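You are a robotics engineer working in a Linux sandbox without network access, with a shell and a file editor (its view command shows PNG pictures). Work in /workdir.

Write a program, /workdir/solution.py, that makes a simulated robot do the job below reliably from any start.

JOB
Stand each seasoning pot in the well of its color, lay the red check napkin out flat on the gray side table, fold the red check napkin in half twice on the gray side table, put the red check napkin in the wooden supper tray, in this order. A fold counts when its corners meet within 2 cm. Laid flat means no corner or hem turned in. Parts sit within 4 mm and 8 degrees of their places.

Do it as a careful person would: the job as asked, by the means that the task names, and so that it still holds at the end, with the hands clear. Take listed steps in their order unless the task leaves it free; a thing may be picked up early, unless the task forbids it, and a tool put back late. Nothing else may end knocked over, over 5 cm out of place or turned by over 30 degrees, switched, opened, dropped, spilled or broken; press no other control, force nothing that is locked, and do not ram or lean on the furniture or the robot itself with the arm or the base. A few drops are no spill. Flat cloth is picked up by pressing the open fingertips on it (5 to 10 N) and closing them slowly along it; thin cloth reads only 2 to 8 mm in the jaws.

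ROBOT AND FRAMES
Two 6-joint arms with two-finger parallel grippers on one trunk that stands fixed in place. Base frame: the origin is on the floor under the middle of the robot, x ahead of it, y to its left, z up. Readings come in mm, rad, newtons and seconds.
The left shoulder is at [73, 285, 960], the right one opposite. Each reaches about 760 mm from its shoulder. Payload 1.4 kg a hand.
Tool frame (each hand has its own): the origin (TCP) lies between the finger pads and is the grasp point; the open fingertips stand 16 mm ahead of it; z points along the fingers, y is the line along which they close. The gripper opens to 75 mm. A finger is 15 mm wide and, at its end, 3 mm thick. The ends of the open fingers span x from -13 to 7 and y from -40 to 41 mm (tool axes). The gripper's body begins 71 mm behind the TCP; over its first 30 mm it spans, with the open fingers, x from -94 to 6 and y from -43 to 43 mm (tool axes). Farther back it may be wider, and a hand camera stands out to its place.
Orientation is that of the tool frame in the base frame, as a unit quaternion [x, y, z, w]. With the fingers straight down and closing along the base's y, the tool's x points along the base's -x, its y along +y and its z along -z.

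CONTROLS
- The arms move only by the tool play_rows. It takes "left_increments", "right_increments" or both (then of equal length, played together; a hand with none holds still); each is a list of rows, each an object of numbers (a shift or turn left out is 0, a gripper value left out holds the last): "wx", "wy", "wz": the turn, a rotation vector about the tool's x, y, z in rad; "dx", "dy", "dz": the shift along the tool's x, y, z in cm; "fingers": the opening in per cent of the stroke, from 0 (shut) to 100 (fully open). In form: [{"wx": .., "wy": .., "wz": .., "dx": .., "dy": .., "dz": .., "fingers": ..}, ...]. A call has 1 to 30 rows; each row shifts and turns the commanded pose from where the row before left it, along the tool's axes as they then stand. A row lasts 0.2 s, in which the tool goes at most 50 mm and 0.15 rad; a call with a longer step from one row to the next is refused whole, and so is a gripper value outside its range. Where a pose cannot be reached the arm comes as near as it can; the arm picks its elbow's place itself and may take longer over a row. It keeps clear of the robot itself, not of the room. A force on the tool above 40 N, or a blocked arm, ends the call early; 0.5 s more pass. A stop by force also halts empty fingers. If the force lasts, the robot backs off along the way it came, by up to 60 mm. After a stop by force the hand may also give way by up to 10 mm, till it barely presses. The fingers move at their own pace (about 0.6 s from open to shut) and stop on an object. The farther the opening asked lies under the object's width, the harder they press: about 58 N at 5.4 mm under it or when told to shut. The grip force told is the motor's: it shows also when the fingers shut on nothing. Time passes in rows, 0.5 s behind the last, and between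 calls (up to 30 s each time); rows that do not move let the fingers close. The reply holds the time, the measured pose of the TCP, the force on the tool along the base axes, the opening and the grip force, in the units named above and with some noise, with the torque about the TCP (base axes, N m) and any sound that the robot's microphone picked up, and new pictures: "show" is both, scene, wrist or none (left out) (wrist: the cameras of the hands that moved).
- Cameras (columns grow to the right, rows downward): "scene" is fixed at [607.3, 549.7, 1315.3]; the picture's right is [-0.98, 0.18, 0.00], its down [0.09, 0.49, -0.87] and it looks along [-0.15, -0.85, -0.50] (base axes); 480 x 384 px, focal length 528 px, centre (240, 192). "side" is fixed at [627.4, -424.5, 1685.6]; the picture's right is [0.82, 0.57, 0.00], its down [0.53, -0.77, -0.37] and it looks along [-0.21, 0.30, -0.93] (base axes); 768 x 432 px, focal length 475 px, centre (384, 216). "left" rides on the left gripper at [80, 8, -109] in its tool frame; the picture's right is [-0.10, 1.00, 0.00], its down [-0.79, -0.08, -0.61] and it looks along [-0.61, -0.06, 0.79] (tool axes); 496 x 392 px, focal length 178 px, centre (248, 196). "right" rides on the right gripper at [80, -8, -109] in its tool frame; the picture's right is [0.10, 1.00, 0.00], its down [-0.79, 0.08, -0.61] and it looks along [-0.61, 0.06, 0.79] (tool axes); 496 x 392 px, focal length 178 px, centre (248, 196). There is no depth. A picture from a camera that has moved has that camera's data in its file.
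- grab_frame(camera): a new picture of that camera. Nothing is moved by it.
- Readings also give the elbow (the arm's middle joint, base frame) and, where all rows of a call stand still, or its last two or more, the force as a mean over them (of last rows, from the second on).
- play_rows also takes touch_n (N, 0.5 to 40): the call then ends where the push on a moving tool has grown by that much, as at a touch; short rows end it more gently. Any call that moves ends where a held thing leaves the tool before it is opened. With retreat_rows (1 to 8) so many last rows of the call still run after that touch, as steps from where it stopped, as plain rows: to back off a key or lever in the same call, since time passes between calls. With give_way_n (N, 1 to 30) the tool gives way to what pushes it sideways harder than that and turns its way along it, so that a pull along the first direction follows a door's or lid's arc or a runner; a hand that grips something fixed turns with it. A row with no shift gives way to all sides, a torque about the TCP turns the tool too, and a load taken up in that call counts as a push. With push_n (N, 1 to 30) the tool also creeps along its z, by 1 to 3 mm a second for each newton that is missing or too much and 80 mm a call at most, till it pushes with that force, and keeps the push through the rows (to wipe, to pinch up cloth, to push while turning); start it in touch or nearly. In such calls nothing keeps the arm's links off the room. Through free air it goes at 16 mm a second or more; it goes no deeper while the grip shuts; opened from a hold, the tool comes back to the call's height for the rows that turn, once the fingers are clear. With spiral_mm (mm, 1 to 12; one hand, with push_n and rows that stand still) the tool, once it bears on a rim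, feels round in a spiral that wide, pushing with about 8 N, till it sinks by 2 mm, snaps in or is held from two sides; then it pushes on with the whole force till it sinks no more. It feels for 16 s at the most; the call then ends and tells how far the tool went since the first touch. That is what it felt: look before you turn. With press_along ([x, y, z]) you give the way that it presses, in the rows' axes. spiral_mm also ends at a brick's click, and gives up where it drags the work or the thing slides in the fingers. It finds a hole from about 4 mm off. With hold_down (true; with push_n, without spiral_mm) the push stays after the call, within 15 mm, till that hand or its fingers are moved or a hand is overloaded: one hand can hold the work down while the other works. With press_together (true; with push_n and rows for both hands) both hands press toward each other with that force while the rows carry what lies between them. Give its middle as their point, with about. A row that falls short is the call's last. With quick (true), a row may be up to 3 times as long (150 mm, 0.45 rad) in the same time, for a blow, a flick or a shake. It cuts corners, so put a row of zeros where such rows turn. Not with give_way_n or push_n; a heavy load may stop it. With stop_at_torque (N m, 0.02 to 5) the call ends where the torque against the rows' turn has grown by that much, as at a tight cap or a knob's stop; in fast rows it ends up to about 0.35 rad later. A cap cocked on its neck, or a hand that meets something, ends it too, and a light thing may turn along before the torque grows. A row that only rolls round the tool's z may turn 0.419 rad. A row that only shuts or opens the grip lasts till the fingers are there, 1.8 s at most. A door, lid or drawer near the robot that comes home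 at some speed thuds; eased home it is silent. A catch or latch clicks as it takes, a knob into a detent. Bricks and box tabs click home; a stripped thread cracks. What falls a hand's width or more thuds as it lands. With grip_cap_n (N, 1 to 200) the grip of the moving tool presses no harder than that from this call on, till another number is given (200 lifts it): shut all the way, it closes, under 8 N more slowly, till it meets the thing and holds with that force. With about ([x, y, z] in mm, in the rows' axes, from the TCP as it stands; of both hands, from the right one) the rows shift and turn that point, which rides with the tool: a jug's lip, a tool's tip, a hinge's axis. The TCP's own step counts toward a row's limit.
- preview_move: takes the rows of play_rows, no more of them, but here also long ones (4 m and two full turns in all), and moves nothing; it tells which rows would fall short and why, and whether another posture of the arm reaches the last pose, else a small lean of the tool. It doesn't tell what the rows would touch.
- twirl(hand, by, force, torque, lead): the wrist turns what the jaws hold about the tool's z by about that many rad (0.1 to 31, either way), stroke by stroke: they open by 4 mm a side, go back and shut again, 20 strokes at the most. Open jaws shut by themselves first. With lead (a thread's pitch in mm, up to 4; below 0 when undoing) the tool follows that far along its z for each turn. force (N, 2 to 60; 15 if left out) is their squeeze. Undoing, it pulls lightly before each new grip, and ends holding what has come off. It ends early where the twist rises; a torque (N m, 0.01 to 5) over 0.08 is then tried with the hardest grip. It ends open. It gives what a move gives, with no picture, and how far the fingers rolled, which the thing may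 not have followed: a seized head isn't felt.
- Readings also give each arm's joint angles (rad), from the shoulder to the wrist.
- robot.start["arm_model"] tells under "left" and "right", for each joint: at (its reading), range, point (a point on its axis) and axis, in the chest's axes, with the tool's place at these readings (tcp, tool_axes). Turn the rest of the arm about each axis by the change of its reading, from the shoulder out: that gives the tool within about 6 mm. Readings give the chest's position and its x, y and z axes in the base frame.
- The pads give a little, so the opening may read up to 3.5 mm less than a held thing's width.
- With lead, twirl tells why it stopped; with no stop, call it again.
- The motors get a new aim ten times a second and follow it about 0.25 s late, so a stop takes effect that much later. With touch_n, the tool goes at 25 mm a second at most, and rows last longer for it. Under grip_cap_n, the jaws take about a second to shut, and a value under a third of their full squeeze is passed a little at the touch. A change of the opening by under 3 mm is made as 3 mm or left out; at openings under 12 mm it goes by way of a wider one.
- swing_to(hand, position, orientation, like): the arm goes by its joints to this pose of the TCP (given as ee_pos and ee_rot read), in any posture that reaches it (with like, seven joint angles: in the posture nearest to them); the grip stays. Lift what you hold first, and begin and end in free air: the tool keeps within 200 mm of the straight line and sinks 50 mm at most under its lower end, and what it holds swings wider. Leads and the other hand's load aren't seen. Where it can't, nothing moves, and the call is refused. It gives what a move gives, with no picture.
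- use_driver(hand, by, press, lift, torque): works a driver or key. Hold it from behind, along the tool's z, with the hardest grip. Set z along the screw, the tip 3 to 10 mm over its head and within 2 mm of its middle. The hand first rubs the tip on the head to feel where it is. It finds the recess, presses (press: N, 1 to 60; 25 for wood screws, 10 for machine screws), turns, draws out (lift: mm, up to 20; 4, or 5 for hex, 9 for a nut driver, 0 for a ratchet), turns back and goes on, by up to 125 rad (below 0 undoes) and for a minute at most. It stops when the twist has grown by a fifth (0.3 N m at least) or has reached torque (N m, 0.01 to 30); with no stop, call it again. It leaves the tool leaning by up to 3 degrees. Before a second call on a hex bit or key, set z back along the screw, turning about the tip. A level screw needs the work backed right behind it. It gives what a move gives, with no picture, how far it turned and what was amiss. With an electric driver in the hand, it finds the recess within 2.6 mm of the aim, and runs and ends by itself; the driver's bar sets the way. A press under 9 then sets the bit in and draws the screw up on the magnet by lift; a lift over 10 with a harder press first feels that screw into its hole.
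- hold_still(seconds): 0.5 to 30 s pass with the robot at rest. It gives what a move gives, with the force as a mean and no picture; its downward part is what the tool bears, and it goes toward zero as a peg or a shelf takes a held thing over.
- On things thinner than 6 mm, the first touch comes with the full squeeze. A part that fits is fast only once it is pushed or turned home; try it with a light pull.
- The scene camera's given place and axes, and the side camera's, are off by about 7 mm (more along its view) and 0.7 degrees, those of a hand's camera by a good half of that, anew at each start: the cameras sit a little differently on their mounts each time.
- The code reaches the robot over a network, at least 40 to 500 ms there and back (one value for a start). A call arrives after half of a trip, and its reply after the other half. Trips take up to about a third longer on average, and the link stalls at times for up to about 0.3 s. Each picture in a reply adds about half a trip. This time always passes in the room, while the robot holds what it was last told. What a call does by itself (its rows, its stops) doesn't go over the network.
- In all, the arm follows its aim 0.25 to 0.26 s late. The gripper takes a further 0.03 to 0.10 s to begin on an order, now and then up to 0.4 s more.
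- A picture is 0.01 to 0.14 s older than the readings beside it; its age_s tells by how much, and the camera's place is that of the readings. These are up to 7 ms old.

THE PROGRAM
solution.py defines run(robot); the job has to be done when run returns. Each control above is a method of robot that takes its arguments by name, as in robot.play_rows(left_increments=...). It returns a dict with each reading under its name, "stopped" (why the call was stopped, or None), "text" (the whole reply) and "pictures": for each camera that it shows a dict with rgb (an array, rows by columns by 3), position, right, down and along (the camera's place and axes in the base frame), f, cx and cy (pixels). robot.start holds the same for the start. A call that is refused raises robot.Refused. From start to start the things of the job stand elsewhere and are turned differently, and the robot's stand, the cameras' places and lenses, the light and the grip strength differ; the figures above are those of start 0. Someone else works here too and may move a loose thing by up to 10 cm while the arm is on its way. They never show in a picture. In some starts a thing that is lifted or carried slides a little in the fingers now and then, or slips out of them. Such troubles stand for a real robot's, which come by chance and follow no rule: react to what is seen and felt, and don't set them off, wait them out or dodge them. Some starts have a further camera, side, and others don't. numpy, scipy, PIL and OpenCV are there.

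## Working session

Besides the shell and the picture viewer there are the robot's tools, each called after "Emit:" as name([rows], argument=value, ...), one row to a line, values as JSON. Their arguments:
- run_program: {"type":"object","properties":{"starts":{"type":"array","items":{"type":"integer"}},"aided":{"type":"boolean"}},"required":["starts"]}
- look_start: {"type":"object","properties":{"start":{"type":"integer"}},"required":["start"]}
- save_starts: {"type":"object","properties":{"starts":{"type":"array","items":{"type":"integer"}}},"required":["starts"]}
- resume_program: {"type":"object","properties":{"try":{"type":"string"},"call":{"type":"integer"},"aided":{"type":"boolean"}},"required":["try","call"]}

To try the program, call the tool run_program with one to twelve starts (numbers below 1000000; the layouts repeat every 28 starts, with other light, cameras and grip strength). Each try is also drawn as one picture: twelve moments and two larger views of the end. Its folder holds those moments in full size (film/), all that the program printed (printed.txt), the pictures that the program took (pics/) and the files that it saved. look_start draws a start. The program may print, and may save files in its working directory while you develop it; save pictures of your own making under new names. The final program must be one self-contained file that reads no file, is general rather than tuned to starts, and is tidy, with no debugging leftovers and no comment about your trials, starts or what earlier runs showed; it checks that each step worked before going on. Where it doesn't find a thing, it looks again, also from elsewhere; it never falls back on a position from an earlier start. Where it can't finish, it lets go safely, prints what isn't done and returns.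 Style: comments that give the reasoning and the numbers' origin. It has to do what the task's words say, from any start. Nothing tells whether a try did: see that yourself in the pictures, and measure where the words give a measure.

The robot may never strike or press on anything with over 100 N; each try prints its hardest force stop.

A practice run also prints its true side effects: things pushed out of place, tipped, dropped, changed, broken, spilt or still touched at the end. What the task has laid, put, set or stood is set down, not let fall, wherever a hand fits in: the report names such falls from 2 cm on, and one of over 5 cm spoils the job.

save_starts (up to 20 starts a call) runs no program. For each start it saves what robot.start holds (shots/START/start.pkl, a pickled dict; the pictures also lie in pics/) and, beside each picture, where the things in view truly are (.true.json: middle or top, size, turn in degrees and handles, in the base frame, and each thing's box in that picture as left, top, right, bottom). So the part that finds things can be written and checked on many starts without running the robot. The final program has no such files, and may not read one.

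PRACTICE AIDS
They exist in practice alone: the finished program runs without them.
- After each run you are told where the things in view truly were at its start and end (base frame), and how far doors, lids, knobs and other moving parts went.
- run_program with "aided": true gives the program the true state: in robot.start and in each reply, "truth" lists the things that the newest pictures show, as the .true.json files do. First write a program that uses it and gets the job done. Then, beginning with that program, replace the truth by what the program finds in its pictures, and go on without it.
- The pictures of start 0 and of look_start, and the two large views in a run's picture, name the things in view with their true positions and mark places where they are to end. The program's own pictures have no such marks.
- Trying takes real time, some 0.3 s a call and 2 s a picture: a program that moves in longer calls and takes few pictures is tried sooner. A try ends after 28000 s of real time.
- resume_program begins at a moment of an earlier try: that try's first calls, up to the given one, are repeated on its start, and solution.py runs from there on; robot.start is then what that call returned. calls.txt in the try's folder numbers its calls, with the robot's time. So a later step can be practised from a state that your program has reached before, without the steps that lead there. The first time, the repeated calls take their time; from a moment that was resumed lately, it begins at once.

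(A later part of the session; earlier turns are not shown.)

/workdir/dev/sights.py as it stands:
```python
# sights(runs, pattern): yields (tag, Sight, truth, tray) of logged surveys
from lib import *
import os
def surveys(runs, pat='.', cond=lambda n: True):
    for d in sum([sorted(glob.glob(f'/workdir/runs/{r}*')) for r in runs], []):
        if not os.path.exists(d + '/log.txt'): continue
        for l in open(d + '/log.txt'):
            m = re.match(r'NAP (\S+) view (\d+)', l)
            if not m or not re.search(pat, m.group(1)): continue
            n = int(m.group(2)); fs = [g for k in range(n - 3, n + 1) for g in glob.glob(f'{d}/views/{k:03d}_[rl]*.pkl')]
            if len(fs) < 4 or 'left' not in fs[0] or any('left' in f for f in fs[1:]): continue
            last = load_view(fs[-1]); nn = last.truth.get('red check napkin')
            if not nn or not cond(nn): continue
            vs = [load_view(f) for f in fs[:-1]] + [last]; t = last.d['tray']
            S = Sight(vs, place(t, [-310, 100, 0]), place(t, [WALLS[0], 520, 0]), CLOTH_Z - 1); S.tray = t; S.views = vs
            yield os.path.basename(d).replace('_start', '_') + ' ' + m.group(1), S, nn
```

```bash
cd /workdir; cat src/60_clothsight.py; cat src/50_potsight.py
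```

```text
# ---------------------------------------------------------- seeing the napkin
CHECK, CHECKS = 14.8, 20   # the napkin has 20 by 20 checks: red where two stripes cross, pink on one, white on none


def disc(pixels):
    return cv2.getStructuringElement(cv2.MORPH_ELLIPSE, (pixels, pixels))


class Sight:
    """A level region seen from above, each point in the view that looks down on it most steeply."""

    def __init__(self, views, low, high, z):
        # The two hands' views disagree by some mm, so only those of the last hand are joined.
        planes = [Map(view, low, high, z, 1.5) for view in views if view.name == views[-1].name]
        self.plane, self.xy = planes[0], planes[0].xy
        merit = np.array([cv2.erode(plane.seen, disc(5)) / (1 + (plane.lean(self.xy) ** 2).sum(2)) for plane in planes])
        best = merit.argmax(0)[None, ..., None]
        self.rgb = np.take_along_axis(np.array([plane.rgb for plane in planes]), best, 0)[0]
        self.seen = (merit.max(0) > 0).astype(np.float32)
        u, v = chroma(cv2.GaussianBlur(self.rgb, (0, 0), 0.7))
        # Red has u near 1.3, and pink a third of that; both less in a glaring light. Wood is yellower.
        tinted = (u > 0.22) & (v < 0.28) & (self.seen > 0)
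        red = np.percentile(u[tinted], 80) if tinted.any() else 1.3
        tinted = (u > np.clip(0.19 * red, 0.13, 0.22)) & (v < 0.28) & (self.seen > 0)
        closed = cv2.morphologyEx(np.pad(tinted, 20).astype(np.uint8), cv2.MORPH_CLOSE, disc(19))[20:-20, 20:-20]
        self.reddish = cv2.morphologyEx(closed, cv2.MORPH_OPEN, disc(5))
        count, labels, stats, _ = cv2.connectedComponentsWithStats(self.reddish)
        self.cloth = (labels == 1 + stats[1:, 4].argmax() if count > 1 else labels > 0).astype(np.float32)
        self.points = self.xy[self.cloth > 0]
        self.share = len(self.points) * (1.5 / CHECK / CHECKS) ** 2   # of the open napkin's area
        # The number of stripes at each point.
        red = np.percentile(u[self.cloth > 0], 88) if self.share else 1.3
        self.stripes = (np.interp(u / red, [0.06, 0.33, 0.9], [0, 1, 2]) * tinted.any() * (v < 0.35) * self.seen).astype(np.float32)
        places, reds = junctions(self)
        self.patches, self.checked = patches(self, places, reds), len(places) > 20   # a heap has 50 junctions; reddish wood has up to 5
        # Raised cloth is displaced differently in each view, which breaks the checks where two of them meet.
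        self.parts = [Sight([view], low, high, z) for view in views if len(views) > 1]

    def read(self, layer, xy):
        return self.plane.read(layer, np.asarray(xy)[..., :2])

    def reach(self, point, direction):
        """How far the napkin goes on from this point."""
        return (self.read(self.cloth, point[:2] + np.arange(0, 250, 0.5)[:, None] * unit(direction[:2])) > 0.5).sum() / 2

    def shift_in(self, view, point, guess=np.zeros(3), most=13):
        """How far the cloth round `point` lies from here in another view, and how badly the two match.
        The pattern repeats after two checks, so only at a corner can it be sought more than one check from the `guess`."""
        near = Sight([view], point + guess - 60, point + guess + 60, self.plane.z)
        weight = near.seen * np.exp(-0.5 * ((near.xy - (point + guess)[:2]) ** 2).sum(2) / 25 ** 2)
        shifts = guess[:2] + np.mgrid[-most:most + 1, -most:most + 1].reshape(2, -1).T
        misfit = np.array([(weight * (near.stripes - self.read(self.stripes, near.xy - shift)) ** 2).sum()
                           for shift in shifts]) / (weight.sum() + 1e-6)
        return at(shifts[misfit < misfit.min() + 0.01].mean(0), 0), misfit.min()

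    def outline(self, point, along, out):
        """Points of the napkin's outline from `point` on, 5 mm apart, until it turns off by 35 degrees."""
        offsets = [0.0] * 5
        for s in range(5, 300, 5):
            across = offsets[-1] + np.arange(-12, 13)
            inside = self.read(self.cloth, point + s * along + across[:, None] * out) > 0.5
            offset = across[0] + inside.sum()
            if not inside[:3].all() or inside[-3:].any() or abs(offset - offsets[-5]) > 17:
                break
            offsets.append(offset)
        return point + 5 * np.arange(len(offsets) - 4)[:, None] * along + np.array(offsets[4:])[:, None] * out


def align(views, low, high, z):
    """Shift each view so that flat cloth in it goes on from the view before it. A step of 5 mm would break the checks."""
    for before, view in zip(views, views[1:]):
        a, b = Sight([before], low, high, z), Sight([view], low, high, z)
        shared = a.xy[a.cloth * b.cloth > 0]
        if len(shared) > 3000:
            seam = shared[np.argsort(abs(np.linalg.norm(a.plane.lean(shared), axis=1) - np.linalg.norm(b.plane.lean(shared), axis=1)))[:1500]]
            shift, misfit = a.shift_in(view, at(seam.mean(0), z))
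            LOG('   align', shift[:2], round(misfit, 2))
            if misfit < 0.1:
                view.camera = (view.camera[0] - shift,) + view.camera[1:]


def junctions(sight):
    """Places where a red, a white and two pink checks meet, and the direction to the red one."""
    step = sight.plane.step
    grid = np.mgrid[-7:8, -7:8].transpose(1, 2, 0) * step
    window = (np.linalg.norm(grid, axis=2) < 10.6).astype(np.float32)
    window /= window.sum()
    level = sight.stripes - 1
    angles = np.arange(0, 360, 10)
    misfit = []
    for angle in angles:
        pattern = np.tanh(grid @ rot_z(np.radians(angle - 45))[:2, :2] / 2.5).mean(2).astype(np.float32)
        misfit.append((window * pattern ** 2).sum() - 2 * cv2.filter2D(level, -1, window * pattern))
    misfit = np.array(misfit) + cv2.filter2D(level ** 2, -1, window)
    least = misfit.min(0)
    i, j = np.nonzero((least < 0.14) & (least == cv2.erode(least, disc(11))))
    # Places and directions between the samples come from weighted means round each minimum.
    weight = np.exp(-misfit / 0.03).astype(np.float32)
    sums = [cv2.blur(layer, (5, 5))[i, j] for layer in
            (weight.sum(0), weight.sum(0)[..., None] * sight.xy, np.tensordot(weight, circle(36), (0, 0)))]
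    places, reds = sums[1] / sums[0][:, None], unit(sums[2])
    # At a hem the table passes for a white check, but not for a pink one.
    across = 8 * reds[:, ::-1] * [-1, 1]
    true = np.minimum(sight.read(sight.stripes, places + across), sight.read(sight.stripes, places - across)) > 0.45
    return places[true], reds[true]


STEPS = np.array([[1, 0], [0, 1], [-1, 0], [0, -1]])


def linked(places, reds):
    """Which junctions are neighbours. Only the sides of whole checks count, so that a link
    does not jump from one layer of cloth to another that happens to lie alike."""
    way = places[None] - places[:, None]
    along = unit(way)
    slant = (along * reds[:, None]).sum(2)
    mirrored = reds[:, None] - 2 * slant[..., None] * along   # a neighbour's red check is the mirror image
    links = ((abs(np.linalg.norm(way, axis=2) - CHECK) < 4.5) & (abs(abs(slant) - 0.69) < 0.23)
             & ((mirrored * reds[None]).sum(2) > 0.9))
    links = (links & links.T).astype(np.float32)
    diagonal = (links @ links == 2) & ~np.eye(len(places), dtype=bool)
    return (links > 0) & (diagonal.astype(np.float32) @ links > 0)


class Patch:
    """A piece of the napkin whose checks can be followed without a break. `nodes` holds, for each
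    junction's column and row, its place and the directions of rising columns and rows there.
    `hems` holds, for each of the STEPS, the junctions in the last line before a hem."""

    def __init__(self, sight, places, reds, links, seed, taken):
        self.nodes = {}
        queue = [((0, 0), seed)]
        for index, k in queue:
            if index not in self.nodes and not taken[k]:
                axes = rot_z(np.radians(bearing(reds[k]) - bearing((-1.0) ** np.array(index))))[:2, :2].T
                self.nodes[index], taken[k] = (places[k], axes), True
                queue += [(tuple(index + STEPS[(STEPS @ axes @ (places[j] - places[k])).argmax()]), j)
                          for j in np.flatnonzero(links[k])]
        self.hems = []
        for out in STEPS:
            last = [index for index in self.nodes if tuple(index + out) not in self.nodes
                    and abs(self.hem_depth(sight, index, out) - CHECK) < 4.5]
            lines = [out @ index for index in last]
            self.hems.append([index for index in last if out @ index == max(lines, key=lines.count)])

    def lines(self):
        """For each of the STEPS, how many of them lead to the last line of junctions."""
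        return np.array([out @ hem[0] if hem else max(out @ index for index in self.nodes)
                         for out, hem in zip(STEPS, self.hems)])

    def frame(self, heading):
        """The middle's column and row, and the step that leads towards `heading`."""
        lines = self.lines()
        middle = (lines[:2] - lines[2:]) / 2
        return middle, STEPS[(STEPS @ self.around(middle, 5)[1] @ towards(heading)[:2]).argmax()]

    def steps_across(self, step):
        """The number of steps from the first line of junctions to the last one."""
        return self.lines()[STEPS @ step != 0].sum()

    def around(self, index, reach=2.0):
        """The place at this column and row, which need not be whole, and the steps to the next ones."""
        offsets = np.array(list(self.nodes)) - index
        weight = 1 / (1 + ((offsets / reach) ** 2).sum(1, keepdims=True)) ** 2
        places = np.array([place for place, _ in self.nodes.values()])
        fit = np.linalg.lstsq(weight * np.c_[np.ones(len(offsets)), offsets], weight * places, rcond=None)[0]
        return fit[0], fit[1:]

    def shows(self, sight, index, out):
        """Whether there is cloth at this column and row, unlike the table farther `out`. Of all checks the pink
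        ones differ least from the table, by 0.22, and the table differs from itself by up to 0.12."""
        point, steps = self.around(index)
        grid = np.mgrid[-1:2:2, -1:2:2].reshape(2, -1).T * 0.75
        here, beyond = (np.log(1 + sight.read(sight.rgb, p + grid).mean(0)) for p in (point, point + 18 * unit(out @ steps)))
        return np.linalg.norm(here - beyond) > 0.16

    def hem_depth(self, sight, index, out):
        """How far beyond a junction, in the grid's direction `out`, the checks end on the bare table; or 0."""
        place, axes = self.nodes[index]
        red = (-1.0) ** np.array(index)   # towards the stripes
        along = (red * (out == 0)) @ axes
        depths = np.arange(3, 28.0)
        lines = place + depths[:, None, None] * (out @ axes) + CHECK / 2 * np.array([[-1], [0.7], [1], [1.3]]) * along
        stripes = sight.read(sight.stripes, lines)
        plain, striped, level = stripes[:, 0], stripes[:, 1:].mean(1), 1 + (red @ out > 0)
        if (sight.read(sight.seen, lines).min() < 0.9 or max(striped[-7:].mean(), plain[-7:].mean()) > 0.25
                or abs(striped[:7].mean() - level) > 0.5 or abs(plain[:7].mean() - level + 1) > 0.45):
            return 0
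        return depths[3] + (striped[3:] > 0.4 * striped[2:7].mean()).sum() - 0.5


def patches(sight, places, reds):
    """All patches, the largest first."""
    links = linked(places, reds)
    taken = ~links.any(1)
    found = [Patch(sight, places, reds, links, seed, taken) for seed in np.argsort(-links.sum(1)) if not taken[seed]]
    return sorted(found, key=lambda patch: -len(patch.nodes))


def lies_flat(sight):
    """All checks have to show, the outermost ones too: a corner or hem that is turned in leaves bare table there.
    A single one away from the corners may be lost in a shadow."""
    patch = sight.patches[0] if sight.patches else None
    if not patch or len(patch.nodes) < 345 or any(patch.steps_across(step) != CHECKS - 2 for step in STEPS[:2]):
        return False
    middle, half = patch.frame(0)[0], (CHECKS - 1) / 2
    missing = [s for out, along in zip(STEPS, np.roll(STEPS, 1, 0)) for s in np.linspace(-half, half, CHECKS)
               if not patch.shows(sight, middle + half * out + s * along, out)]
    return len(missing) < 2 and all(abs(s) < half - 1 for s in missing)


def count_folds(sight):
    """How often the napkin is folded in half, as its upper layer and its area tell; None if it lies in any other way.
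    There is room for two lines of junctions to be lost in a crease or over the table's edge."""
    if not sight.patches:
        return None
    patch = sight.patches[0]
    sides = sorted(patch.steps_across(step) + 2 for step in STEPS[:2])
    for folds, due in enumerate(([20, 20], [10, 20], [10, 10])):
        if (abs(np.subtract(sides, due)).max() <= 2 and len(patch.nodes) > 0.78 * np.prod(np.subtract(sides, 1))
                and 0.87 < sight.share * 2 ** folds < 1.1 + 0.1 * folds):
            return folds
    return None


def extent(sight, heading, side):
    """How far all layers together reach across the upper one towards `heading`, within two checks of the `side` (a heading too)."""
    patch = sight.patches[0]
    (middle, step), aside = patch.frame(heading), patch.frame(side)[1]
    steps, last = patch.steps_across(step), patch.steps_across(aside) / 2
    reaches = [[sight.reach(point, sign * step @ axes) for point, axes in
                (patch.around(middle + (last - s) * aside + sign * (steps / 2 - 1) * step) for s in np.linspace(0, 2, 5))]
               for sign in (-1, 1)]
    return (steps - 2) * CHECK + np.max(reaches, 1).sum()


def overhang(sight, folds):
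    """By how much a fold that has just been made is larger than the napkin's half at its corners, which lie ahead and,
    after the second fold, on the left. A corner that misses another one by 20 mm shows as 10 or more, unless it is hidden."""
    half = CHECK * CHECKS / 2
    if folds == 1:
        return max(extent(sight, 0, 90) - half, extent(sight, 0, -90) - half, extent(sight, 90, 0) - 2 * half - 5)
    return max(extent(sight, 0, 90), extent(sight, 90, 0) - 5) - half


def side_facing(sight, heading):
    """The direction of the upper layer's side that faces about towards `heading`."""
    middle, step = sight.patches[0].frame(heading)
    return unit(at(step @ sight.patches[0].around(middle, 3)[1], 0))


# --------------------------------------------------------------- seeing pots
COLOURS = ("green", "red", "black", "white")   # of the wells, from the tray's right to its left
# A cap is a dome of this radius and rise, with seven holes in its top. Places of pots are
# those of the dome's base, CAP_HEIGHT above the foot.
CAP_RADIUS, CAP_RISE, CAP_HEIGHT, HOLE_RING = 15.5, 6.5, 50.5, 4.8


class Map:
    """A picture laid out on a level plane: brightness and chroma (as logs) on a grid in x and y."""

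    def __init__(self, view, low, high, z, step):
        self.low, self.step, self.view, self.z = np.array(low[:2], float), step, view, z
        self.xy = np.stack(np.meshgrid(np.arange(low[0], high[0], step), np.arange(low[1], high[1], step),
                                       indexing="ij"), -1)
        uv = view.project(np.concatenate([self.xy, np.full(self.xy.shape[:2] + (1,), z)], -1))
        self.rgb = sample(view.image, uv)
        self.seen = (sample(view.free, uv) > 0.99).astype(np.float32)
        gray = np.median(view.image[view.free > 0].mean(1))
        self.features = np.dstack([np.log(np.maximum(self.rgb.mean(2), 1) / gray), *chroma(self.rgb)])

    def read(self, layer, xy):
        return sample(layer, ((xy - self.low) / self.step + 0.5)[..., ::-1])

    def mean(self, layer, radius):
        n = 2 * int(radius / self.step) + 1
        disc = cv2.getStructuringElement(cv2.MORPH_ELLIPSE, (n, n)).astype(np.float32)
        return cv2.filter2D(layer, -1, disc / disc.sum())

    def lean(self, xy):
        """How far the line of sight to these points goes sideways for each mm that it rises."""
        return (self.view.camera[0][:2] - xy) / (self.view.camera[0][2] - self.z)

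    def open_sides(self, xy, out):
        """Which directions from a cap at xy show the background; the others show the pot's body."""
        lean = self.lean(xy)
        return (lean @ out.T < 0.08 + 0.25 * np.linalg.norm(lean, axis=-1, keepdims=True)).astype(np.float32)

    def dome(self, xy, out):
        """The points, counted from xy, where the outline of a cap there has these normals."""
        lean = self.lean(xy)[..., None, :] * CAP_RISE
        along = (lean * out).sum(-1, keepdims=True)
        return (CAP_RADIUS ** 2 * out + along * lean) / np.hypot(CAP_RADIUS, along)


def circle(count):
    a = np.linspace(0, 2 * np.pi, count, endpoint=False)
    return np.c_[np.cos(a), np.sin(a)]


def stands_out(colour, inside, outside):
    """How far features differ from others in the way that a pot of this colour does."""
    d = inside - outside
    return np.hypot(d[..., 1], d[..., 2]) + {"white": 1.5, "black": -1.0}.get(colour, 0) * d[..., 0]


def pot_coloured(colour, features):
    """The caps measure u = -0.6 (green), 1.0 (red) and 0 (the others); the black one is 0.7
    darker than the table, the white one 0.6 brighter, but no brighter than that in the shade."""
    bright, u, v = np.moveaxis(features, -1, 0)
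    if colour == "green":
        return ramp(u, -0.15, -0.3)
    if colour == "red":
        return ramp(u, 0.5, 0.7) * ramp(v, 0.4, 0.25)
    return ramp(abs(u), 0.16, 0.1) * (ramp(bright, -0.4, -0.2) if colour == "white" else ramp(bright, -0.15, -0.35))


def cap_scores(plane, colour):
    """For each point of a map at cap height: how much it looks like the middle of such a cap
    (0 to 1), and whether that could be told."""
    # The napkin has checks in two of the colours, but none is as large as a cap.
    pure = ramp(plane.mean(pot_coloured(colour, plane.features), 14), 0.5, 0.75 if colour == "black" else 0.85)
    if colour == "black":
        # A shadow may be as dark, but it has neither holes nor a gleam.
        bright = cv2.GaussianBlur(plane.features[..., 0], (0, 0), 0.8 / plane.step)
        speckle = plane.mean((bright - cv2.GaussianBlur(bright, (0, 0), 3 / plane.step)) ** 2, 9)
        pure *= ramp(speckle, 0.02 ** 2, 0.055 ** 2)
    inside, around = plane.mean(plane.features, 11), plane.mean(plane.features, 3)
    out = circle(16)
    rim = plane.xy[:, :, None] + plane.dome(plane.xy, out) + 6 * out
    weight = plane.open_sides(plane.xy, out) * (plane.read(plane.mean(plane.seen, 3), rim) > 0.9)
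    contrast = ramp(stands_out(colour, inside[:, :, None], plane.read(around, rim)), 0.1, 0.35)
    told = (plane.mean(plane.seen, 11) > 0.9) & (weight.sum(2) >= 5)
    return pure * ((contrast * weight).sum(2) / (weight.sum(2) + 1e-6)) ** 2 * told, told


def fit_holes(view, colour, guess):
    """The middle of a black or white cap near `guess` by its seven holes, or None."""
    plane = Map(view, guess - 28, guess + 28, guess[2] + CAP_RISE, 0.5)

    def dots(layer):
        return cv2.GaussianBlur(layer, (0, 0), 1.0) - cv2.GaussianBlur(layer, (0, 0), 3.5)

    grid = np.stack(np.mgrid[-7.5:7.6:0.5, -7.5:7.6:0.5], -1)[:, :, None]
    picture = dots(plane.features[..., 0] * (1 if colour == "black" else -1))
    disc = (np.linalg.norm(grid[:, :, 0], axis=2) < 7.6).astype(np.float32)
    score = 0
    for turn in range(6):
        holes = np.vstack([[0, 0], HOLE_RING * circle(36)[turn::6]])
        pattern = dots(np.exp(-0.5 * ((grid - holes) ** 2).sum(3)).sum(2).astype(np.float32))
        score = np.maximum(score, np.nan_to_num(cv2.matchTemplate(picture, pattern, cv2.TM_CCOEFF_NORMED, mask=disc)))
    if score.max() < 0.68:   # holes correlate by 0.8 or more, grain and edges by 0.6 at most
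        return None
    return at(plane.xy[15:-15, 15:-15][score > 0.9 * score.max()].mean(0), guess[2])


def fit_outline(view, colour, guess):
    """The middle of the cap near `guess` by the side of its outline that stands free, or None."""
    plane = Map(view, guess - 55, guess + 55, guess[2], 1.0)
    score = cap_scores(plane, colour)[0] * (np.linalg.norm(plane.xy - guess[:2], axis=2) < 20)
    if score.max() < 0.45:
        return None
    centre = plane.xy[score > 0.9 * score.max()].mean(0)
    out, radii = circle(48), np.arange(-7, 7.1, 0.5)
    for _ in range(4):
        rim = plane.dome(centre, out)
        rays = centre + rim + radii[:, None, None] * out
        line = plane.read(cv2.GaussianBlur(plane.features, (0, 0), 0.8), rays.swapaxes(0, 1))
        step = stands_out(colour, line[:, :-4], line[:, 4:])
        step = np.maximum(step - 0.5 * step.max(1, keepdims=True), 0) * (step.max(1, keepdims=True) > 0.08)
        use = (plane.open_sides(centre, out) > 0) & (plane.read(plane.seen, rays[:-6]).min(0) > 0.9) & step.any(1)
        if use.sum() < 12:
            return None
        miss = (step @ radii[2:-2])[use] / step[use].sum(1)
        shift = np.zeros(2)
        for _ in range(5):
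            w = 1 / (1 + (miss - out[use] @ shift) ** 2)
            shift = np.linalg.solve(out[use].T @ (out[use] * w[:, None]) + 0.1 * np.eye(2), out[use].T @ (w * miss))
        centre = centre + shift
    return at(centre, guess[2]) if w.mean() > 0.5 else None


def steepness(view, point):
    return unit(view.camera[0] - point)[2]


def fit_cap(view, colour, guess):
    """Gray outlines get lost among shadows, but there the holes show well, unless seen very flatly."""
    by_holes = colour in ("black", "white") and steepness(view, guess) > 0.6
    return (fit_holes if by_holes else fit_outline)(view, colour, guess)


def find_pots(views, tray, colours):
    """Where pots stand on the table: the views have to show a cap at the same place,
    and a close fit in one of them has to bear it out."""
    corners = place(tray, [[-260, WALLS[1], 0], [WALLS[0], 495, 0]])
    planes = [Map(view, corners[0], corners[1], TABLE_Z + CAP_HEIGHT, 2.0) for view in views]
    xy = planes[0].xy
    on_table = (abs((xy - tray[:2]) @ rot_z(tray[2])[:2, :2]) > TRAY_HALF + 8).any(2)
    found = {}
    for colour in colours:
        scores, told = np.array([cap_scores(plane, colour) for plane in planes]).swapaxes(0, 1)
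        near = np.array([cv2.dilate(s, np.ones((5, 5))) for s in scores]) * told
        score = (scores + near).sum(0) / (2 * told.sum(0) + 2) * on_table
        for _ in range(8):
            i = np.unravel_index(score.argmax(), score.shape)
            if score[i] < 0.3:
                break
            guess = at(xy[i], planes[0].z)
            fits = [fit_cap(view, colour, guess) for view, sees in zip(views, told)
                    if sees[i] and steepness(view, guess) > 0.6]
            if any(fit is not None for fit in fits):
                found[colour] = np.median([fit for fit in fits if fit is not None], axis=0)
                break
            score[np.linalg.norm(xy - xy[i], axis=2) < 20] = 0
    return found
```

```bash
cd /workdir; cat src/75_spread.py
```

```text
# ------------------------------------------------------- spreading the napkin
FREE_MIDDLES = (313, 335, 352)   # y of the napkin's middle: between the tray and the neighbours, or more to the left
HANG_Z = 1040.0           # the napkin's length over the table
LEAST_SPAN = 85.0         # between two pinches, which only hands that lean apart can manage
CORNER_INSET = 55.0       # a pinch nearer to a corner leaves it curled
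MOST_FLIPS = 2            # in a row; a corner that outlasts these outlasts any
STROKE = 62.0             # the cloth in a pinch's ridge, and on from there towards the corner
# The ways of the fingertips (x, height) that lay a hanging napkin down. Held by a hem, it is drawn over
# the table's edge, which irons it. A heap is laid towards the robot, so that what hung free lies beyond.
HEM_LAYING = ((-272, 297), (-268, 225), (-232, 145), (-170, 80), (-100, 42), (-35, 20), (10, 12), (34, 6))
HEAP_LAYING = ((50, 297), (60, 215), (15, 175), (-60, 125), (-125, 60), (-170, 12))
# The same for a hem that is held by its faces, with the fingers' tilt.
FLIPPING = ((-256, 60, -15), (-266, 180, -5), (-274, 297, 0), (-270, 225, 0), (-232, 145, 5), (-170, 80, 15), (-100, 42, 25),
            (-35, 20, 30), (5, 12, 30), (24, 6, 30))


def survey_cloth(rig):
    """These views cover the free table from both sides, without the hand in the way."""
    views = []
    rig.park_both()
    rig.grip({hand: 75 for hand in SIDE})
    for hand, tour in (("left", [(-20, 410, -15)]), ("right", [(-150, 300, 5), (-40, 280, 10), (70, 320, 15)])):
        poses = [rig.vantage(hand, place(rig.room, [x, y, TABLE_Z]), 960, heading, 0) for x, y, heading in tour]
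        views += [rig.look_from(hand, pose) for pose in poses if pose]
        rig.park(hand)
    region = place(rig.room, [-310, 100, 0]), place(rig.room, [WALLS[0], 522, 0]), CLOTH_Z - 1
    align([view for view in views if view.name == "right"], *region)
    return Sight(views, *region)


class Hold:
    """Two points to pinch, on the napkin's side `out`."""

    def __init__(self, merit, points, out, on_hem):
        self.merit, self.out, self.on_hem = merit, unit(at(out, 0)), on_hem
        self.points = [at(point, CLOTH_Z) for point in points]
        self.middle = np.mean(self.points, 0)
        self.wide = on_hem and np.linalg.norm(points[1] - points[0]) > 160


class Flipping:
    """What is done with a hem that is held by its faces."""

    def onward(self, rig, points, push):
        return carrying(rig, on_line(rig, points, push), FLIPPING[:4]) + carrying(rig, on_line(rig, points, 0), FLIPPING[4:])

    def carry(self, rig, way):
        """Lift the napkin until it hangs before the table, and lay it down the other way up."""
        follow(rig, way[:3], step=20)
        follow(rig, way[3:], step=15)
        DEBUG_SYM(rig, 'laid')
        comb_out(rig)


class Hem(Flipping):
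    """A piece of hem that lies in the open on the napkin's side `out`, as far as it can be followed. For both of
    its ends, `corners` tells whether a corner belongs there, `whole` whether that shows, and `ends` how far along it lies."""

    def __init__(self, sight, patch, k):
        junctions = patch.hems[k]
        self.sight, self.out = sight, unit(np.mean([STEPS[k] @ patch.nodes[index][1] for index in junctions], 0))
        self.along = np.array([-self.out[1], self.out[0]])
        line = [patch.nodes[index][0] for index in junctions]
        (self.ends, self.hidden), (self.corners, self.whole) = np.zeros((2, 2)), np.zeros((2, 2), bool)
        for i, sign in enumerate((-1, 1)):
            step, side = STEPS[(k + sign) % 4], patch.hems[(k + sign) % 4]
            last = max(junctions, key=lambda index: step @ index)
            missing = step @ np.subtract(side[0], last) if len(side) > 1 else -1
            self.corners[i] = 0 <= missing < 5
            if self.corners[i]:
                self.ends[i] = sign * patch.nodes[last][0] @ self.along + CHECK * (1 + missing)
                self.whole[i] = all(patch.shows(sight, last + (missing + 0.5) * step + STEPS[k] / 2, way) for way in (step, STEPS[k]))
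                self.hidden[i] = CHECK * missing * (not self.whole[i])
            else:
                line += list(sight.outline(patch.nodes[last][0] + CHECK * self.out, sign * self.along, self.out) - CHECK * self.out)
                self.ends[i] = max(sign * self.along @ point for point in line)
        self.line = np.array(sorted(line, key=lambda point: point @ self.along))
        self.complete = self.corners.all() and patch.steps_across(STEPS[k - 1]) == CHECKS - 2
        self.merit = (60 + 7 * len(junctions) + self.spans(CORNER_INSET).sum() + 29 * (self.corners + 0.7 * self.whole).sum()
                      + self.complete * (40 + 40 * self.whole.sum()))
        if len(patch.hems[k - 2]) > 7 and patch.steps_across(STEPS[k]) < CHECKS - 2:
            self.merit -= 70   # this hem or the opposite one is a fold
        # A short straight edge without a corner may as well be a fold.
        self.sure = self.corners.any() or len(junctions) >= 10

    def spans(self, inset):
        """How far along the hem the hands go, if they keep `inset` from its corners."""
        spans = self.ends - np.where(self.corners, inset, 12)
        if not self.corners.all():
            spans -= ~self.corners * max(spans.sum() - (CHECK * CHECKS - 2 * np.mean(inset)), 0) / (~self.corners).sum()
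        return spans

    def points(self, spans, depth):
        return np.array([s * self.along + (np.interp(s, self.line @ self.along, self.line @ self.out) + CHECK - depth) * self.out
                         for s in spans * [-1, 1]])

    def hold(self):
        spans = self.spans(CORNER_INSET)
        spans += self.corners * np.clip(135 - spans.sum(), 0, 12)
        return Hold(self.merit, self.points(spans, CHECK), self.out, True)

    def abreast(self, depth):
        """A point for each hand, this deep in from the hem, when that faces the robot."""
        return dict(zip(SIDE, (at(point, CLOTH_Z) for point in self.points(self.spans(INSET + self.hidden), depth))))


class OpenSheet(Sheet, Flipping):
    """The napkin when it lies open but for its corners."""

    def __init__(self, rig, sight):
        super().__init__(rig, sight)
        for hand, sign in SIDE.items():
            missing = min(self.missing(sign * self.left, -self.ahead))
            self.insets[hand] += CHECK * min(missing, 4) * (missing > 1)

    def missing(self, side, end):
        """How many checks do not show at the corner in these directions, along its end and along its side."""
        corner = self.middle + (self.half_width - 0.5) * side + (CHECKS - 1) / 2 * end
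        return [next((k for k in range(CHECKS) if self.patch.shows(self.sight, corner - k * along, out)), CHECKS)
                for along, out in ((side, end), (end, side))]


def hems(sight):
    """The hems in all views together and in each of them."""
    found = [Hem(part, patch, k) for part in [sight] + sight.parts for patch in part.patches for k in range(4) if len(patch.hems[k]) > 1]
    return [hem for hem in found if hem.sure]


def heap_holds(rig, sight, inset):
    """Holds on any two ends of whatever lies there."""
    cloth = footprint(rig, sight)
    if not len(cloth):
        return
    ends = [cloth[np.argsort(abs(s.max() - s - np.clip((np.ptp(s) - 105) / 2, 25, inset)))[:len(cloth) // 6 + 1]].mean(0)
            for s in circle(16) @ cloth.T]
    for i, j in zip(*np.triu_indices(16, 4)):
        across = np.cross(UP, at(ends[j] - ends[i], 0))
        if j - i <= 12 and np.linalg.norm(across) > LEAST_SPAN and abs(unit(across)[0]) > 0.5:
            out = (ends[i] + ends[j]) / 2 - cloth.mean(0)
            yield Hold(0.5 * np.linalg.norm(across), (ends[i], ends[j]), out, False)


def pair(middle, line, width, **options):
    """A station with both hands on a level line of this bearing, from the right hand to the left one."""
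    return Station({hand: middle + SIDE[hand] * width / 2 * towards(line) for hand in SIDE},
                   rot_z(np.radians(line - 90)), **options)


class Spreading:
    """Lifting the napkin by a hold, stretching it, and laying it down with its middle at `y`."""

    def __init__(self, rig, hold, sight):
        self.rig, self.hold, self.sight, self.y, self.way = rig, hold, sight, None, None
        self.care = 1 if hold.on_hem else 0.03
        self.across = 90 + np.degrees(rig.room[2])
        left = np.cross(UP, hold.out) if hold.on_hem else towards(self.across)
        self.tips = dict(zip(SIDE, sorted(hold.points, key=lambda point: -point @ left)))

    def hanging(self, width):
        return pair(place(self.rig.room, [-110, self.y, HANG_Z]), self.across, width, care=0.4 * self.care)

    def lifting(self, tips):
        """The napkin is peeled off the table before it is turned, since dragging it sideways would roll it up."""
        middle, chord = (tips["left"] + tips["right"]) / 2, tips["left"] - tips["right"]
        line, width, top = bearing(chord), np.linalg.norm(chord), self.hanging(0).tips["left"]
        peel = -self.hold.out if self.hold.on_hem else (top - middle) / 100
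        points = [at(middle + back * peel, z) for back, z in ((0, 810), (20, 890), (45, 965), (70, HANG_Z))]
        turned = [pair(point, line, width, care=0.4 * self.care) for point in points]
        turned += [pair(points[-1] + s * (top - points[-1]), line + s * wrap(self.across - line), width, care=0.4 * self.care)
                   for s in (1 / 3, 2 / 3)]
        return turned + [self.hanging(width)]

    def laying(self, width):
        strokes = {hand: SIDE[hand] * STROKE * towards(self.across) for hand in SIDE}
        return [pair(place(self.rig.room, [x, self.y, CLOTH_Z + z]), self.across, width, care=self.care * (0.4 + ramp(z, 200, 50)),
                     strokes=strokes if z < 8 and self.hold.wide else ())
                for x, z in (HEM_LAYING if self.hold.on_hem else HEAP_LAYING)]

    def plan(self):
        """Plan the whole way, and return its cost."""
        chord, plans = self.tips["left"] - self.tips["right"], [(BARRED, None, None)]
        if (abs(wrap(self.across - bearing(chord))) > 105 or np.linalg.norm(chord) < LEAST_SPAN   # the arms cannot cross
                or len(on_table(self.rig, np.array(self.hold.points)[:, :2])) < 2):
            return BARRED
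        for self.y in FREE_MIDDLES:
            plan = plan_way(self.rig, taking(self.tips, rot_z(np.radians(bearing(chord) - 90)), self.care) + self.lifting(self.tips)
                            + self.laying(np.linalg.norm(chord)), PINCH_OPENING)
            plans += [(*plan, self.y)] if plan else []
            if plan and plan[0] < 70:
                break
        cost, self.way, self.y = min(plans, key=lambda plan: plan[0])
        return cost

    def pull_taut(self):
        """Move the hands apart until they lag, which they do by 1 mm for each newton. Returns their span."""
        rig, width = self.rig, span(self.rig)
        while width < 330 and width - span(rig) < 7 and all(holds_cloth(rig, hand) for hand in SIDE):
            width += 12
            plan = plan_way(rig, [self.hanging(width)], 10, held=True)
            if not plan:
                break
            follow(rig, plan[1], step=12)
        LOG('   taut', round(width), round(span(rig)), rig.opening('left'), rig.opening('right'))
        return span(rig) - 3

    def run(self):
        """False if the napkin could not be taken by this hold."""
        rig, hold = self.rig, self.hold
        LOG('OP', 'wide' if hold.wide else 'hem' if hold.on_hem else 'heap', round(bearing(hold.out)), round(hold.merit), self.y, [within(rig.room, p)[:2].round().tolist() for p in hold.points])
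        tips = take(rig, self.way[:2], self.sight if hold.on_hem else None, -8 * hold.on_hem * hold.out)
        if not tips:
            return False
        up = self.lifting(tips)
        way = held_way(rig, up + self.laying(np.linalg.norm(tips["left"] - tips["right"])), PINCH_OPENING)
        if not way:
            let_go(rig, SIDE)
            return False
        follow(rig, way[:len(up)], step=25)
        width = self.pull_taut()
        if not all(holds_cloth(rig, hand) for hand in SIDE):
            raise Trouble("the napkin has slipped")
        downs = (held_way(rig, self.laying(narrower), PINCH_OPENING) for narrower in np.arange(width, 70, -25))
        follow(rig, next(filter(None, downs), way[len(up):]), step=15)
        if hold.wide:
            # One hand smooths its corner while the other one holds the hem.
            unpinch(rig, "right", -STROKE * towards(self.across))
            press_cloth(rig, ["right"], [{}] * 3, 10, hold_down=True)
            unpinch(rig, "left", STROKE * towards(self.across))
            withdraw(rig, SIDE, 65)
        else:
            let_go(rig, SIDE)
        return True


class Peeling:
    """Opening a neatly folded napkin by its far side. Fingers that shut across an edge get the upper half only."""

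    def __init__(self, rig, sight):
        patch = sight.patches[0]
        (middle, left), out = patch.frame(90), side_facing(sight, 0)
        aside = max(patch.steps_across(left) / 2 + 1 - CORNER_INSET / CHECK, 3.2) * left
        points = [at(patch.around(middle + sign * aside)[0], CLOTH_Z) for sign in SIDE.values()]
        self.rig, self.way = rig, None
        self.hold = Hold(600, [p + (sight.reach(p, out) - 10) * out for p in points], out, True)
        self.tips = dict(zip(SIDE, self.hold.points))

    def plan(self):
        rig, width = self.rig, np.linalg.norm(self.tips["left"] - self.tips["right"])
        for y in FREE_MIDDLES:
            ends = {hand: place(rig.room, [0, y + sign * width / 2, CLOTH_Z]) for hand, sign in SIDE.items()}
            plan = plan_way(rig, taking(self.tips, rot_z(np.radians(bearing(self.hold.out) + 90)), 20)
                            + carrying(rig, self.tips, ((0, 40, 0), (-50, 140, 0)))
                            + carrying(rig, ends, ((-230, 240, 0),) + FLIPPING[2:]), PINCH_OPENING)
            if plan:
                cost, self.way = plan
                return cost
        return BARRED

    def run(self):
        LOG('OP peel')
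        if not take(self.rig, self.way[:2]):
            return False
        follow(self.rig, self.way[2:], step=15)
        let_go(self.rig, SIDE)
        return True


def span(rig):
    return np.linalg.norm(tip(rig, "left") - tip(rig, "right"))


class Spreader:
    """Opens the napkin step by step, and keeps in mind what the earlier steps have shown."""

    def __init__(self, rig):
        self.rig = rig
        self.missed = []            # the middles of holds that could not be taken
        self.most, self.whim, self.slides = 0, 0, 0
        self.patience = 9           # for the steps of `finish` in a row
        self.flips = 0              # how often in a row the napkin has been turned over

    def better_side(self, sight):
        """A corner that is turned up at the near end, or under at the far one, outlasts any number of flips, each of which makes
        the one of the other. A quarter turn that takes it to the other end breaks this round. Returns the side to take for that."""
        corners = [(1, self.rig.dice.choice([-1, 1]))]
        if count_folds(sight) == 0:
            sheet = OpenSheet(self.rig, sight)
            corners += [(sum(sheet.missing(side * sheet.left, end * sheet.ahead)), -side * end) for side in (-1, 1) for end in (-1, 1)]
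        LOG('   corners', corners)
        return max(corners, key=lambda corner: corner[0])[1]

    def options(self, sight):
        """Merit, middle and move for the best holds, the best first. When those have not helped, chance gets a say."""
        rig, count = self.rig, len(sight.patches[0].nodes) if sight.patches else 0
        if not self.slides:
            self.whim = 0 if count > self.most + 10 or not self.most else min(self.whim + 15, 70)
        self.most = max(self.most, count, 1)
        moves = [(hold.merit, hold, Spreading(rig, hold, sight)) for hold in heap_holds(rig, sight, 42 + 6 * min(len(self.missed), 2))]
        if count_folds(sight) and rig.dice.random() < 0.6:
            peeling = Peeling(rig, sight)
            moves.append((peeling.hold.merit, peeling.hold, peeling))
        side = self.better_side(sight) if self.flips >= MOST_FLIPS else 0
        for hem in hems(sight):
            hold = hem.hold()
            # Hands take the napkin's sides only at full stretch and twisted.
            bonus = 260 + 90 * side * hem.out[1] if side and abs(hem.out[1]) > 0.7 else -100 * ramp(hem.out[0], 0.5, 0.1)
            moves.append((hem.merit + bonus, hold, Spreading(rig, hold, sight)))
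            # A heap that is slid to the table's edge may topple over it.
            if hem.spans(INSET + hem.hidden).sum() > 110 and hem.out[0] < 0.45 and self.slides < 3 and sight.share > 0.7 and not side:
                moves.append((hem.merit + 20 + 70 * hem.complete, hold, Scooping(rig, hem)))
        # Several views may show the same hem, which shall not get several chances.
        luck = (not self.slides) * self.whim * rig.dice.normal(0, [1, 1, 0])
        options = [(merit + luck @ hold.out + rig.dice.normal(0, self.whim / 5), hold.middle, move) for merit, hold, move in moves
                   if all(np.linalg.norm(hold.middle - other) > 18 for other in self.missed)]
        return sorted(options, key=lambda option: -option[0])[:30]

    def finish(self, sheet):
        """Turning the napkin over by its hem shakes out corners that are turned in. False if that cannot be done."""
        self.patience -= 1
        scooping = Scooping(self.rig, sheet)
        if scooping.plan() >= BARRED:
            return False
        self.patience -= not self.make(scooping)
        return True

    def make(self, move):
        done = move.run()
        if done:
            self.flips = self.flips + bool(move.scooping) if isinstance(move, Scooping) else 0
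        return done

    def step(self, sight):
        if count_folds(sight) == 0 and self.patience > 0 and self.flips < MOST_FLIPS and self.finish(OpenSheet(self.rig, sight)):
            return
        self.patience = 9
        options, best = self.options(sight), (-np.inf, None, None)
        for merit, middle, move in options:
            cost = move.plan() if merit - 10 > best[0] else BARRED
            if cost < BARRED and merit - 0.6 * cost > best[0]:
                best = merit - 0.6 * cost, middle, move
        _, middle, move = best
        LOG('   options', [(round(m), type(h).__name__[:2], round(bearing(h.piece.out if type(h) is Scooping else h.hold.out))) for m, _, h in options[:7]], 'best', round(max(best[0], -999)), 'whim', self.whim)
        self.slides = self.slides + 1 if isinstance(move, Scooping) and not move.scooping else 0
        if not move:
            LOG('OP fetch')
            self.missed = []
            fetch(self.rig, sight)
            return
        self.missed.append(middle)
        if self.make(move):
            self.missed = []
        else: LOG('OP miss')


def fetch(rig, sight):
    """Draw the napkin, by its leading part, to where both hands reach it."""
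    cloth = footprint(rig, sight)
    if not len(cloth):
        return False
    shift = place(rig.room, [-110, FREE_MIDDLES[0], 0]) - at(cloth.mean(0), 0)
    leading = cloth[cloth @ shift[:2] >= np.percentile(cloth @ shift[:2], rig.dice.uniform(0, 60))]
    point = at(leading[np.linalg.norm(leading - leading.mean(0), axis=1).argmin()], sight.plane.z + 1)
    for lift in (130, 60):
        ends = [point + lift * UP, point + shift + lift * UP, point + shift + 25 * unit(shift) + 15 * UP]
        way = cheapest(plan_way(rig, taking({hand: point}, np.eye(3), 0.02) + [Station({hand: end}, np.eye(3), 0.02) for end in ends],
                                PINCH_OPENING) for hand in SIDE)
        if way:
            break
    if not way or not take(rig, way[:1]):
        return False
    follow(rig, way[1:])
    let_go(rig, way[0])
    return True


def set_down(rig):
    """After any trouble with the napkin: bring it down on the free table with one hand, and park both."""
    holding = [hand for hand in SIDE if holds_cloth(rig, hand)]
    for hand in SIDE:
        if hand not in holding[-1:]:
            let_go(rig, [hand])
            rig.park(hand)
    for hand in holding[-1:]:
        start, end = tip(rig, hand), place(rig.room, [-130, FREE_MIDDLES[0] + 60 * SIDE[hand], CLOTH_Z + 15])
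        points = [at(start, max(start[2], 900)), at(end + [120, 0, 0], max(start[2], 900)), end + [70, 0, 90], end]
        way = held_way(rig, [Station({hand: point}, np.eye(3), 0.02) for point in points], PINCH_OPENING)
        if not way:
            raise Trouble("there is no way to set the napkin down")
        follow(rig, way)
        let_go(rig, [hand])
        rig.park(hand)
```

```bash
cd /workdir/dev; time python3 t99.py
```

```text
44
128_179 op7    f1 gap   6 over   1 steps 8,18 -0.32 -0.45 -0.64   0.00 -0.05 -0.60
125_173 op11   f1 gap   8 over  10 steps 9,18 -0.62 -0.60 -0.60   0.00  0.00  0.00
128_184 op5    f1 gap   8 over  10 steps 8,18  0.02  0.00  0.00  -0.11 -0.10 -0.18
125_169 op8    f1 gap   9 over   7 steps 8,18 -0.24 -0.26 -0.30   0.00  0.00  0.00
125_170 op13   f1 gap   9 over   4 steps 8,18  0.00  0.00  0.00  -0.17 -0.18 -0.54
134_190 op7    f1 gap   9 over   3 steps 8,18  0.00  0.00 -0.13  -0.23 -0.22 -0.29
134_196 op12   f1 gap  10 over   6 steps 8,18 -0.19 -0.23 -0.18   0.00  0.00  0.00
134_199 op7    f1 gap  10 over   2 steps 8,18 -0.34 -0.25  0.15   0.00  0.00  0.00
134_198 op4    f1 gap  12 over   2 steps 8,18 -0.28 -0.45 -0.67   0.00  0.00  0.00
128_180 op4    f1 gap  13 over   6 steps 8,18  0.00  0.00  0.00  -0.25 -0.29 -0.40
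134_193 op18   f1 gap  13 over   3 steps 8,18  0.00  0.00  0.00  -0.24 -0.26 -0.33
125_175 op7    f1 gap  14 over   1 steps 8,18 -0.39 -0.39 -0.48   0.00  0.00 -0.01
125_164 op12   f1 gap  15 over   6 steps 8,18  0.00  0.00  0.00  -0.26 -0.30 -0.44
125_166 op12   f1 gap  17 over   4 steps 8,18 -0.40 -0.51 -0.58   0.00  0.00  0.00
125_172 op5    f1 gap  17 over   6 steps 8,18  0.00  0.00  0.00  -0.09 -0.10 -0.15
128_176 op15   f1 gap  17 over   3 steps 8,18 -0.40 -0.68 -0.93   0.00  0.00  0.00
128_178 op7    f1 gap  17 over   3 steps 8,18  0.00  0.00  0.00  -0.35 -0.37 -0.47
128_185 op7    f1 gap  17 over   1 steps 8,18 -0.36 -0.61 -0.89   0.00  0.00  0.00
125_167 op7    f1 gap  19 over   5 steps 8,18  0.00  0.00  0.00  -0.32 -0.31 -0.34
128_176 op8    f1 gap  19 over   3 steps 8,18 -0.43 -0.11 -0.24   0.00  0.00  0.00
125_175 op19   f1 gap  20 over   4 steps 8,18 -0.21 -0.95 -1.78  -0.26 -0.46 -0.78
125_172 op17   f1 gap  21 over   5 steps 8,18  0.00  0.00  0.00  -0.11 -0.19 -0.17
134_189 op14   f1 gap  23 over   3 steps 8,18  1.00  0.97  0.57   0.00  0.00  0.00
128_186 op7    f1 gap  24 over   2 steps 8,18 -0.40 -0.41 -0.54   0.00  0.00  0.00
134_197 op6    f1 gap  24 over   3 steps 8,18  0.00 -0.06 -0.51  -0.38 -0.78 -0.97
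125_167 op14   f1 gap  25 over   5 steps 8,18  0.00  0.00  0.00  -0.32 -0.34 -0.37
134_190 op11   f2 gap   9 over   1 steps 8,8 -0.29 -0.32 -0.41
134_198 op8    f2 gap   9 over   7 steps 8,8  0.00  0.00 -0.07
134_196 op16   f2 gap  11 over   7 steps 8,8  0.00  0.00  0.00
125_170 op16   f2 gap  12 over   2 steps 8,8 -0.37 -0.48 -0.58
128_179 op11   f2 gap  12 over   3 steps 8,9  0.00  0.00  0.00
128_180 op8    f2 gap  13 over   3 steps 8,8 -0.35 -0.39 -0.45
125_166 op15   f2 gap  14 over   7 steps 8,8  0.00 -0.18 -0.98
128_184 op9    f2 gap  14 over  14 steps 8,8 -0.15 -0.15 -0.21
134_189 op18   f2 gap  20 over  10 steps 8,9  0.00 -0.01 -0.27
125_173 op14   f2 gap  21 over   7 steps 8,8 -0.27 -0.31 -0.40
125_172 op8    f2 gap  23 over   6 steps 8,8 -0.22 -0.29 -0.45
125_172 op20   f2 gap  23 over   5 steps 8,8 -0.15 -0.14 -0.17
134_197 op10   f2 gap  23 over  -0 steps 8,8 -0.36 -0.40 -0.40
128_176 op19   f2 gap  24 over  18 steps 9,8 -0.01 -0.25 -0.74
125_175 op24   f2 gap  30 over   4 steps 8,9 -0.07 -1.06 -1.87
128_185 op15   f2 gap  34 over  10 steps 8,9 -0.32 -0.28 -0.28
125_175 op10   f2 gap  58 over  16 steps 9,8  0.02  0.04  0.10
134_199 op11   f2 gap 157 over   6 steps 8,8  0.00  0.00 -0.21
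real	0m33.338s
user	1m4.372s
sys	0m1.198s
```

```bash
cd /workdir; for d in runs/*/; do f=$d/log.txt; [ -f $f ] || f=$d/printed.txt; [ -f $f ] || continue; n=$(grep -c '^done ' $f); [ $n -gt 0 ] && echo "$(basename $d) n=$n fail=$(grep '^done ' $f | grep -c False) $(grep -h -i 'not seated' $f $d/printed.txt | head -1 | cut -c1-60)"; done | awk '{c++; if ($3!="fail=0" || NF>3) print} END {print c}'
```

```text
016_start14 n=14 fail=12     raise Trouble("not seated: the " + ", ".join(todo) + " p
016_start17 n=9 fail=5 
016_start2 n=5 fail=2     raise Trouble("not seated: the " + ", ".join(todo) + " p
016_start24 n=5 fail=1 
016_start27 n=9 fail=6 
016_start30 n=6 fail=2 
016_start37 n=8 fail=4 
016_start7 n=11 fail=8     raise Trouble("not seated: the " + ", ".join(todo) + " p
017_start14 n=5 fail=1 
017_start40 n=5 fail=1 
017_start53 n=6 fail=2 
023_start16 n=5 fail=1 
039_start22 n=5 fail=1 
039_start25 n=5 fail=1 
039_start26 n=5 fail=1 
039_start6 n=7 fail=3 
040_start12 n=5 fail=1 
040_start24 n=5 fail=2     raise Trouble("not seated: the " + ", ".join(todo) + " p
040_start6 n=7 fail=3     raise Trouble("not seated: the " + ", ".join(todo) + " p
040_start7 n=5 fail=1 
041_start12 n=6 fail=2 
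041_start24 n=4 fail=1 POTS not seated: the red pot
041_start6 n=10 fail=8 POTS not seated: the black, white pot
042_start12 n=6 fail=2 
042_start26 n=5 fail=1 
042_start6 n=6 fail=3 POTS not seated: the black pot
043_start1 n=5 fail=1 
043_start22 n=5 fail=1 
043_start24 n=5 fail=1 
043_start26 n=5 fail=1 
076_start106 n=5 fail=1 
118_start116 n=5 fail=1 
118_start118 n=5 fail=1 
118_start122 n=12 fail=9 POTS not seated: the red pot
119_start126 n=5 fail=1 
123_start140 n=5 fail=1 
123_start143 n=5 fail=1 
123_start150 n=5 fail=2 POTS not seated: the black pot
124_start162 n=5 fail=2 POTS not seated: the red pot
125_start169 n=5 fail=1 
125_start171 n=5 fail=1 
125_start172 n=5 fail=1 
125_start174 n=4 fail=1 POTS not seated: the black pot
128_start180 n=5 fail=2 POTS not seated: the black pot
128_start182 n=5 fail=1 
128_start184 n=5 fail=1 
134_start188 n=5 fail=1 
134_start190 n=4 fail=1 
134_start191 n=5 fail=1 
134_start192 n=5 fail=1 
134_start195 n=16 fail=13 
134_start196 n=5 fail=1 
134_start197 n=5 fail=1 
134_start198 n=4 fail=1 Not done: not seated: the red pot
160
```

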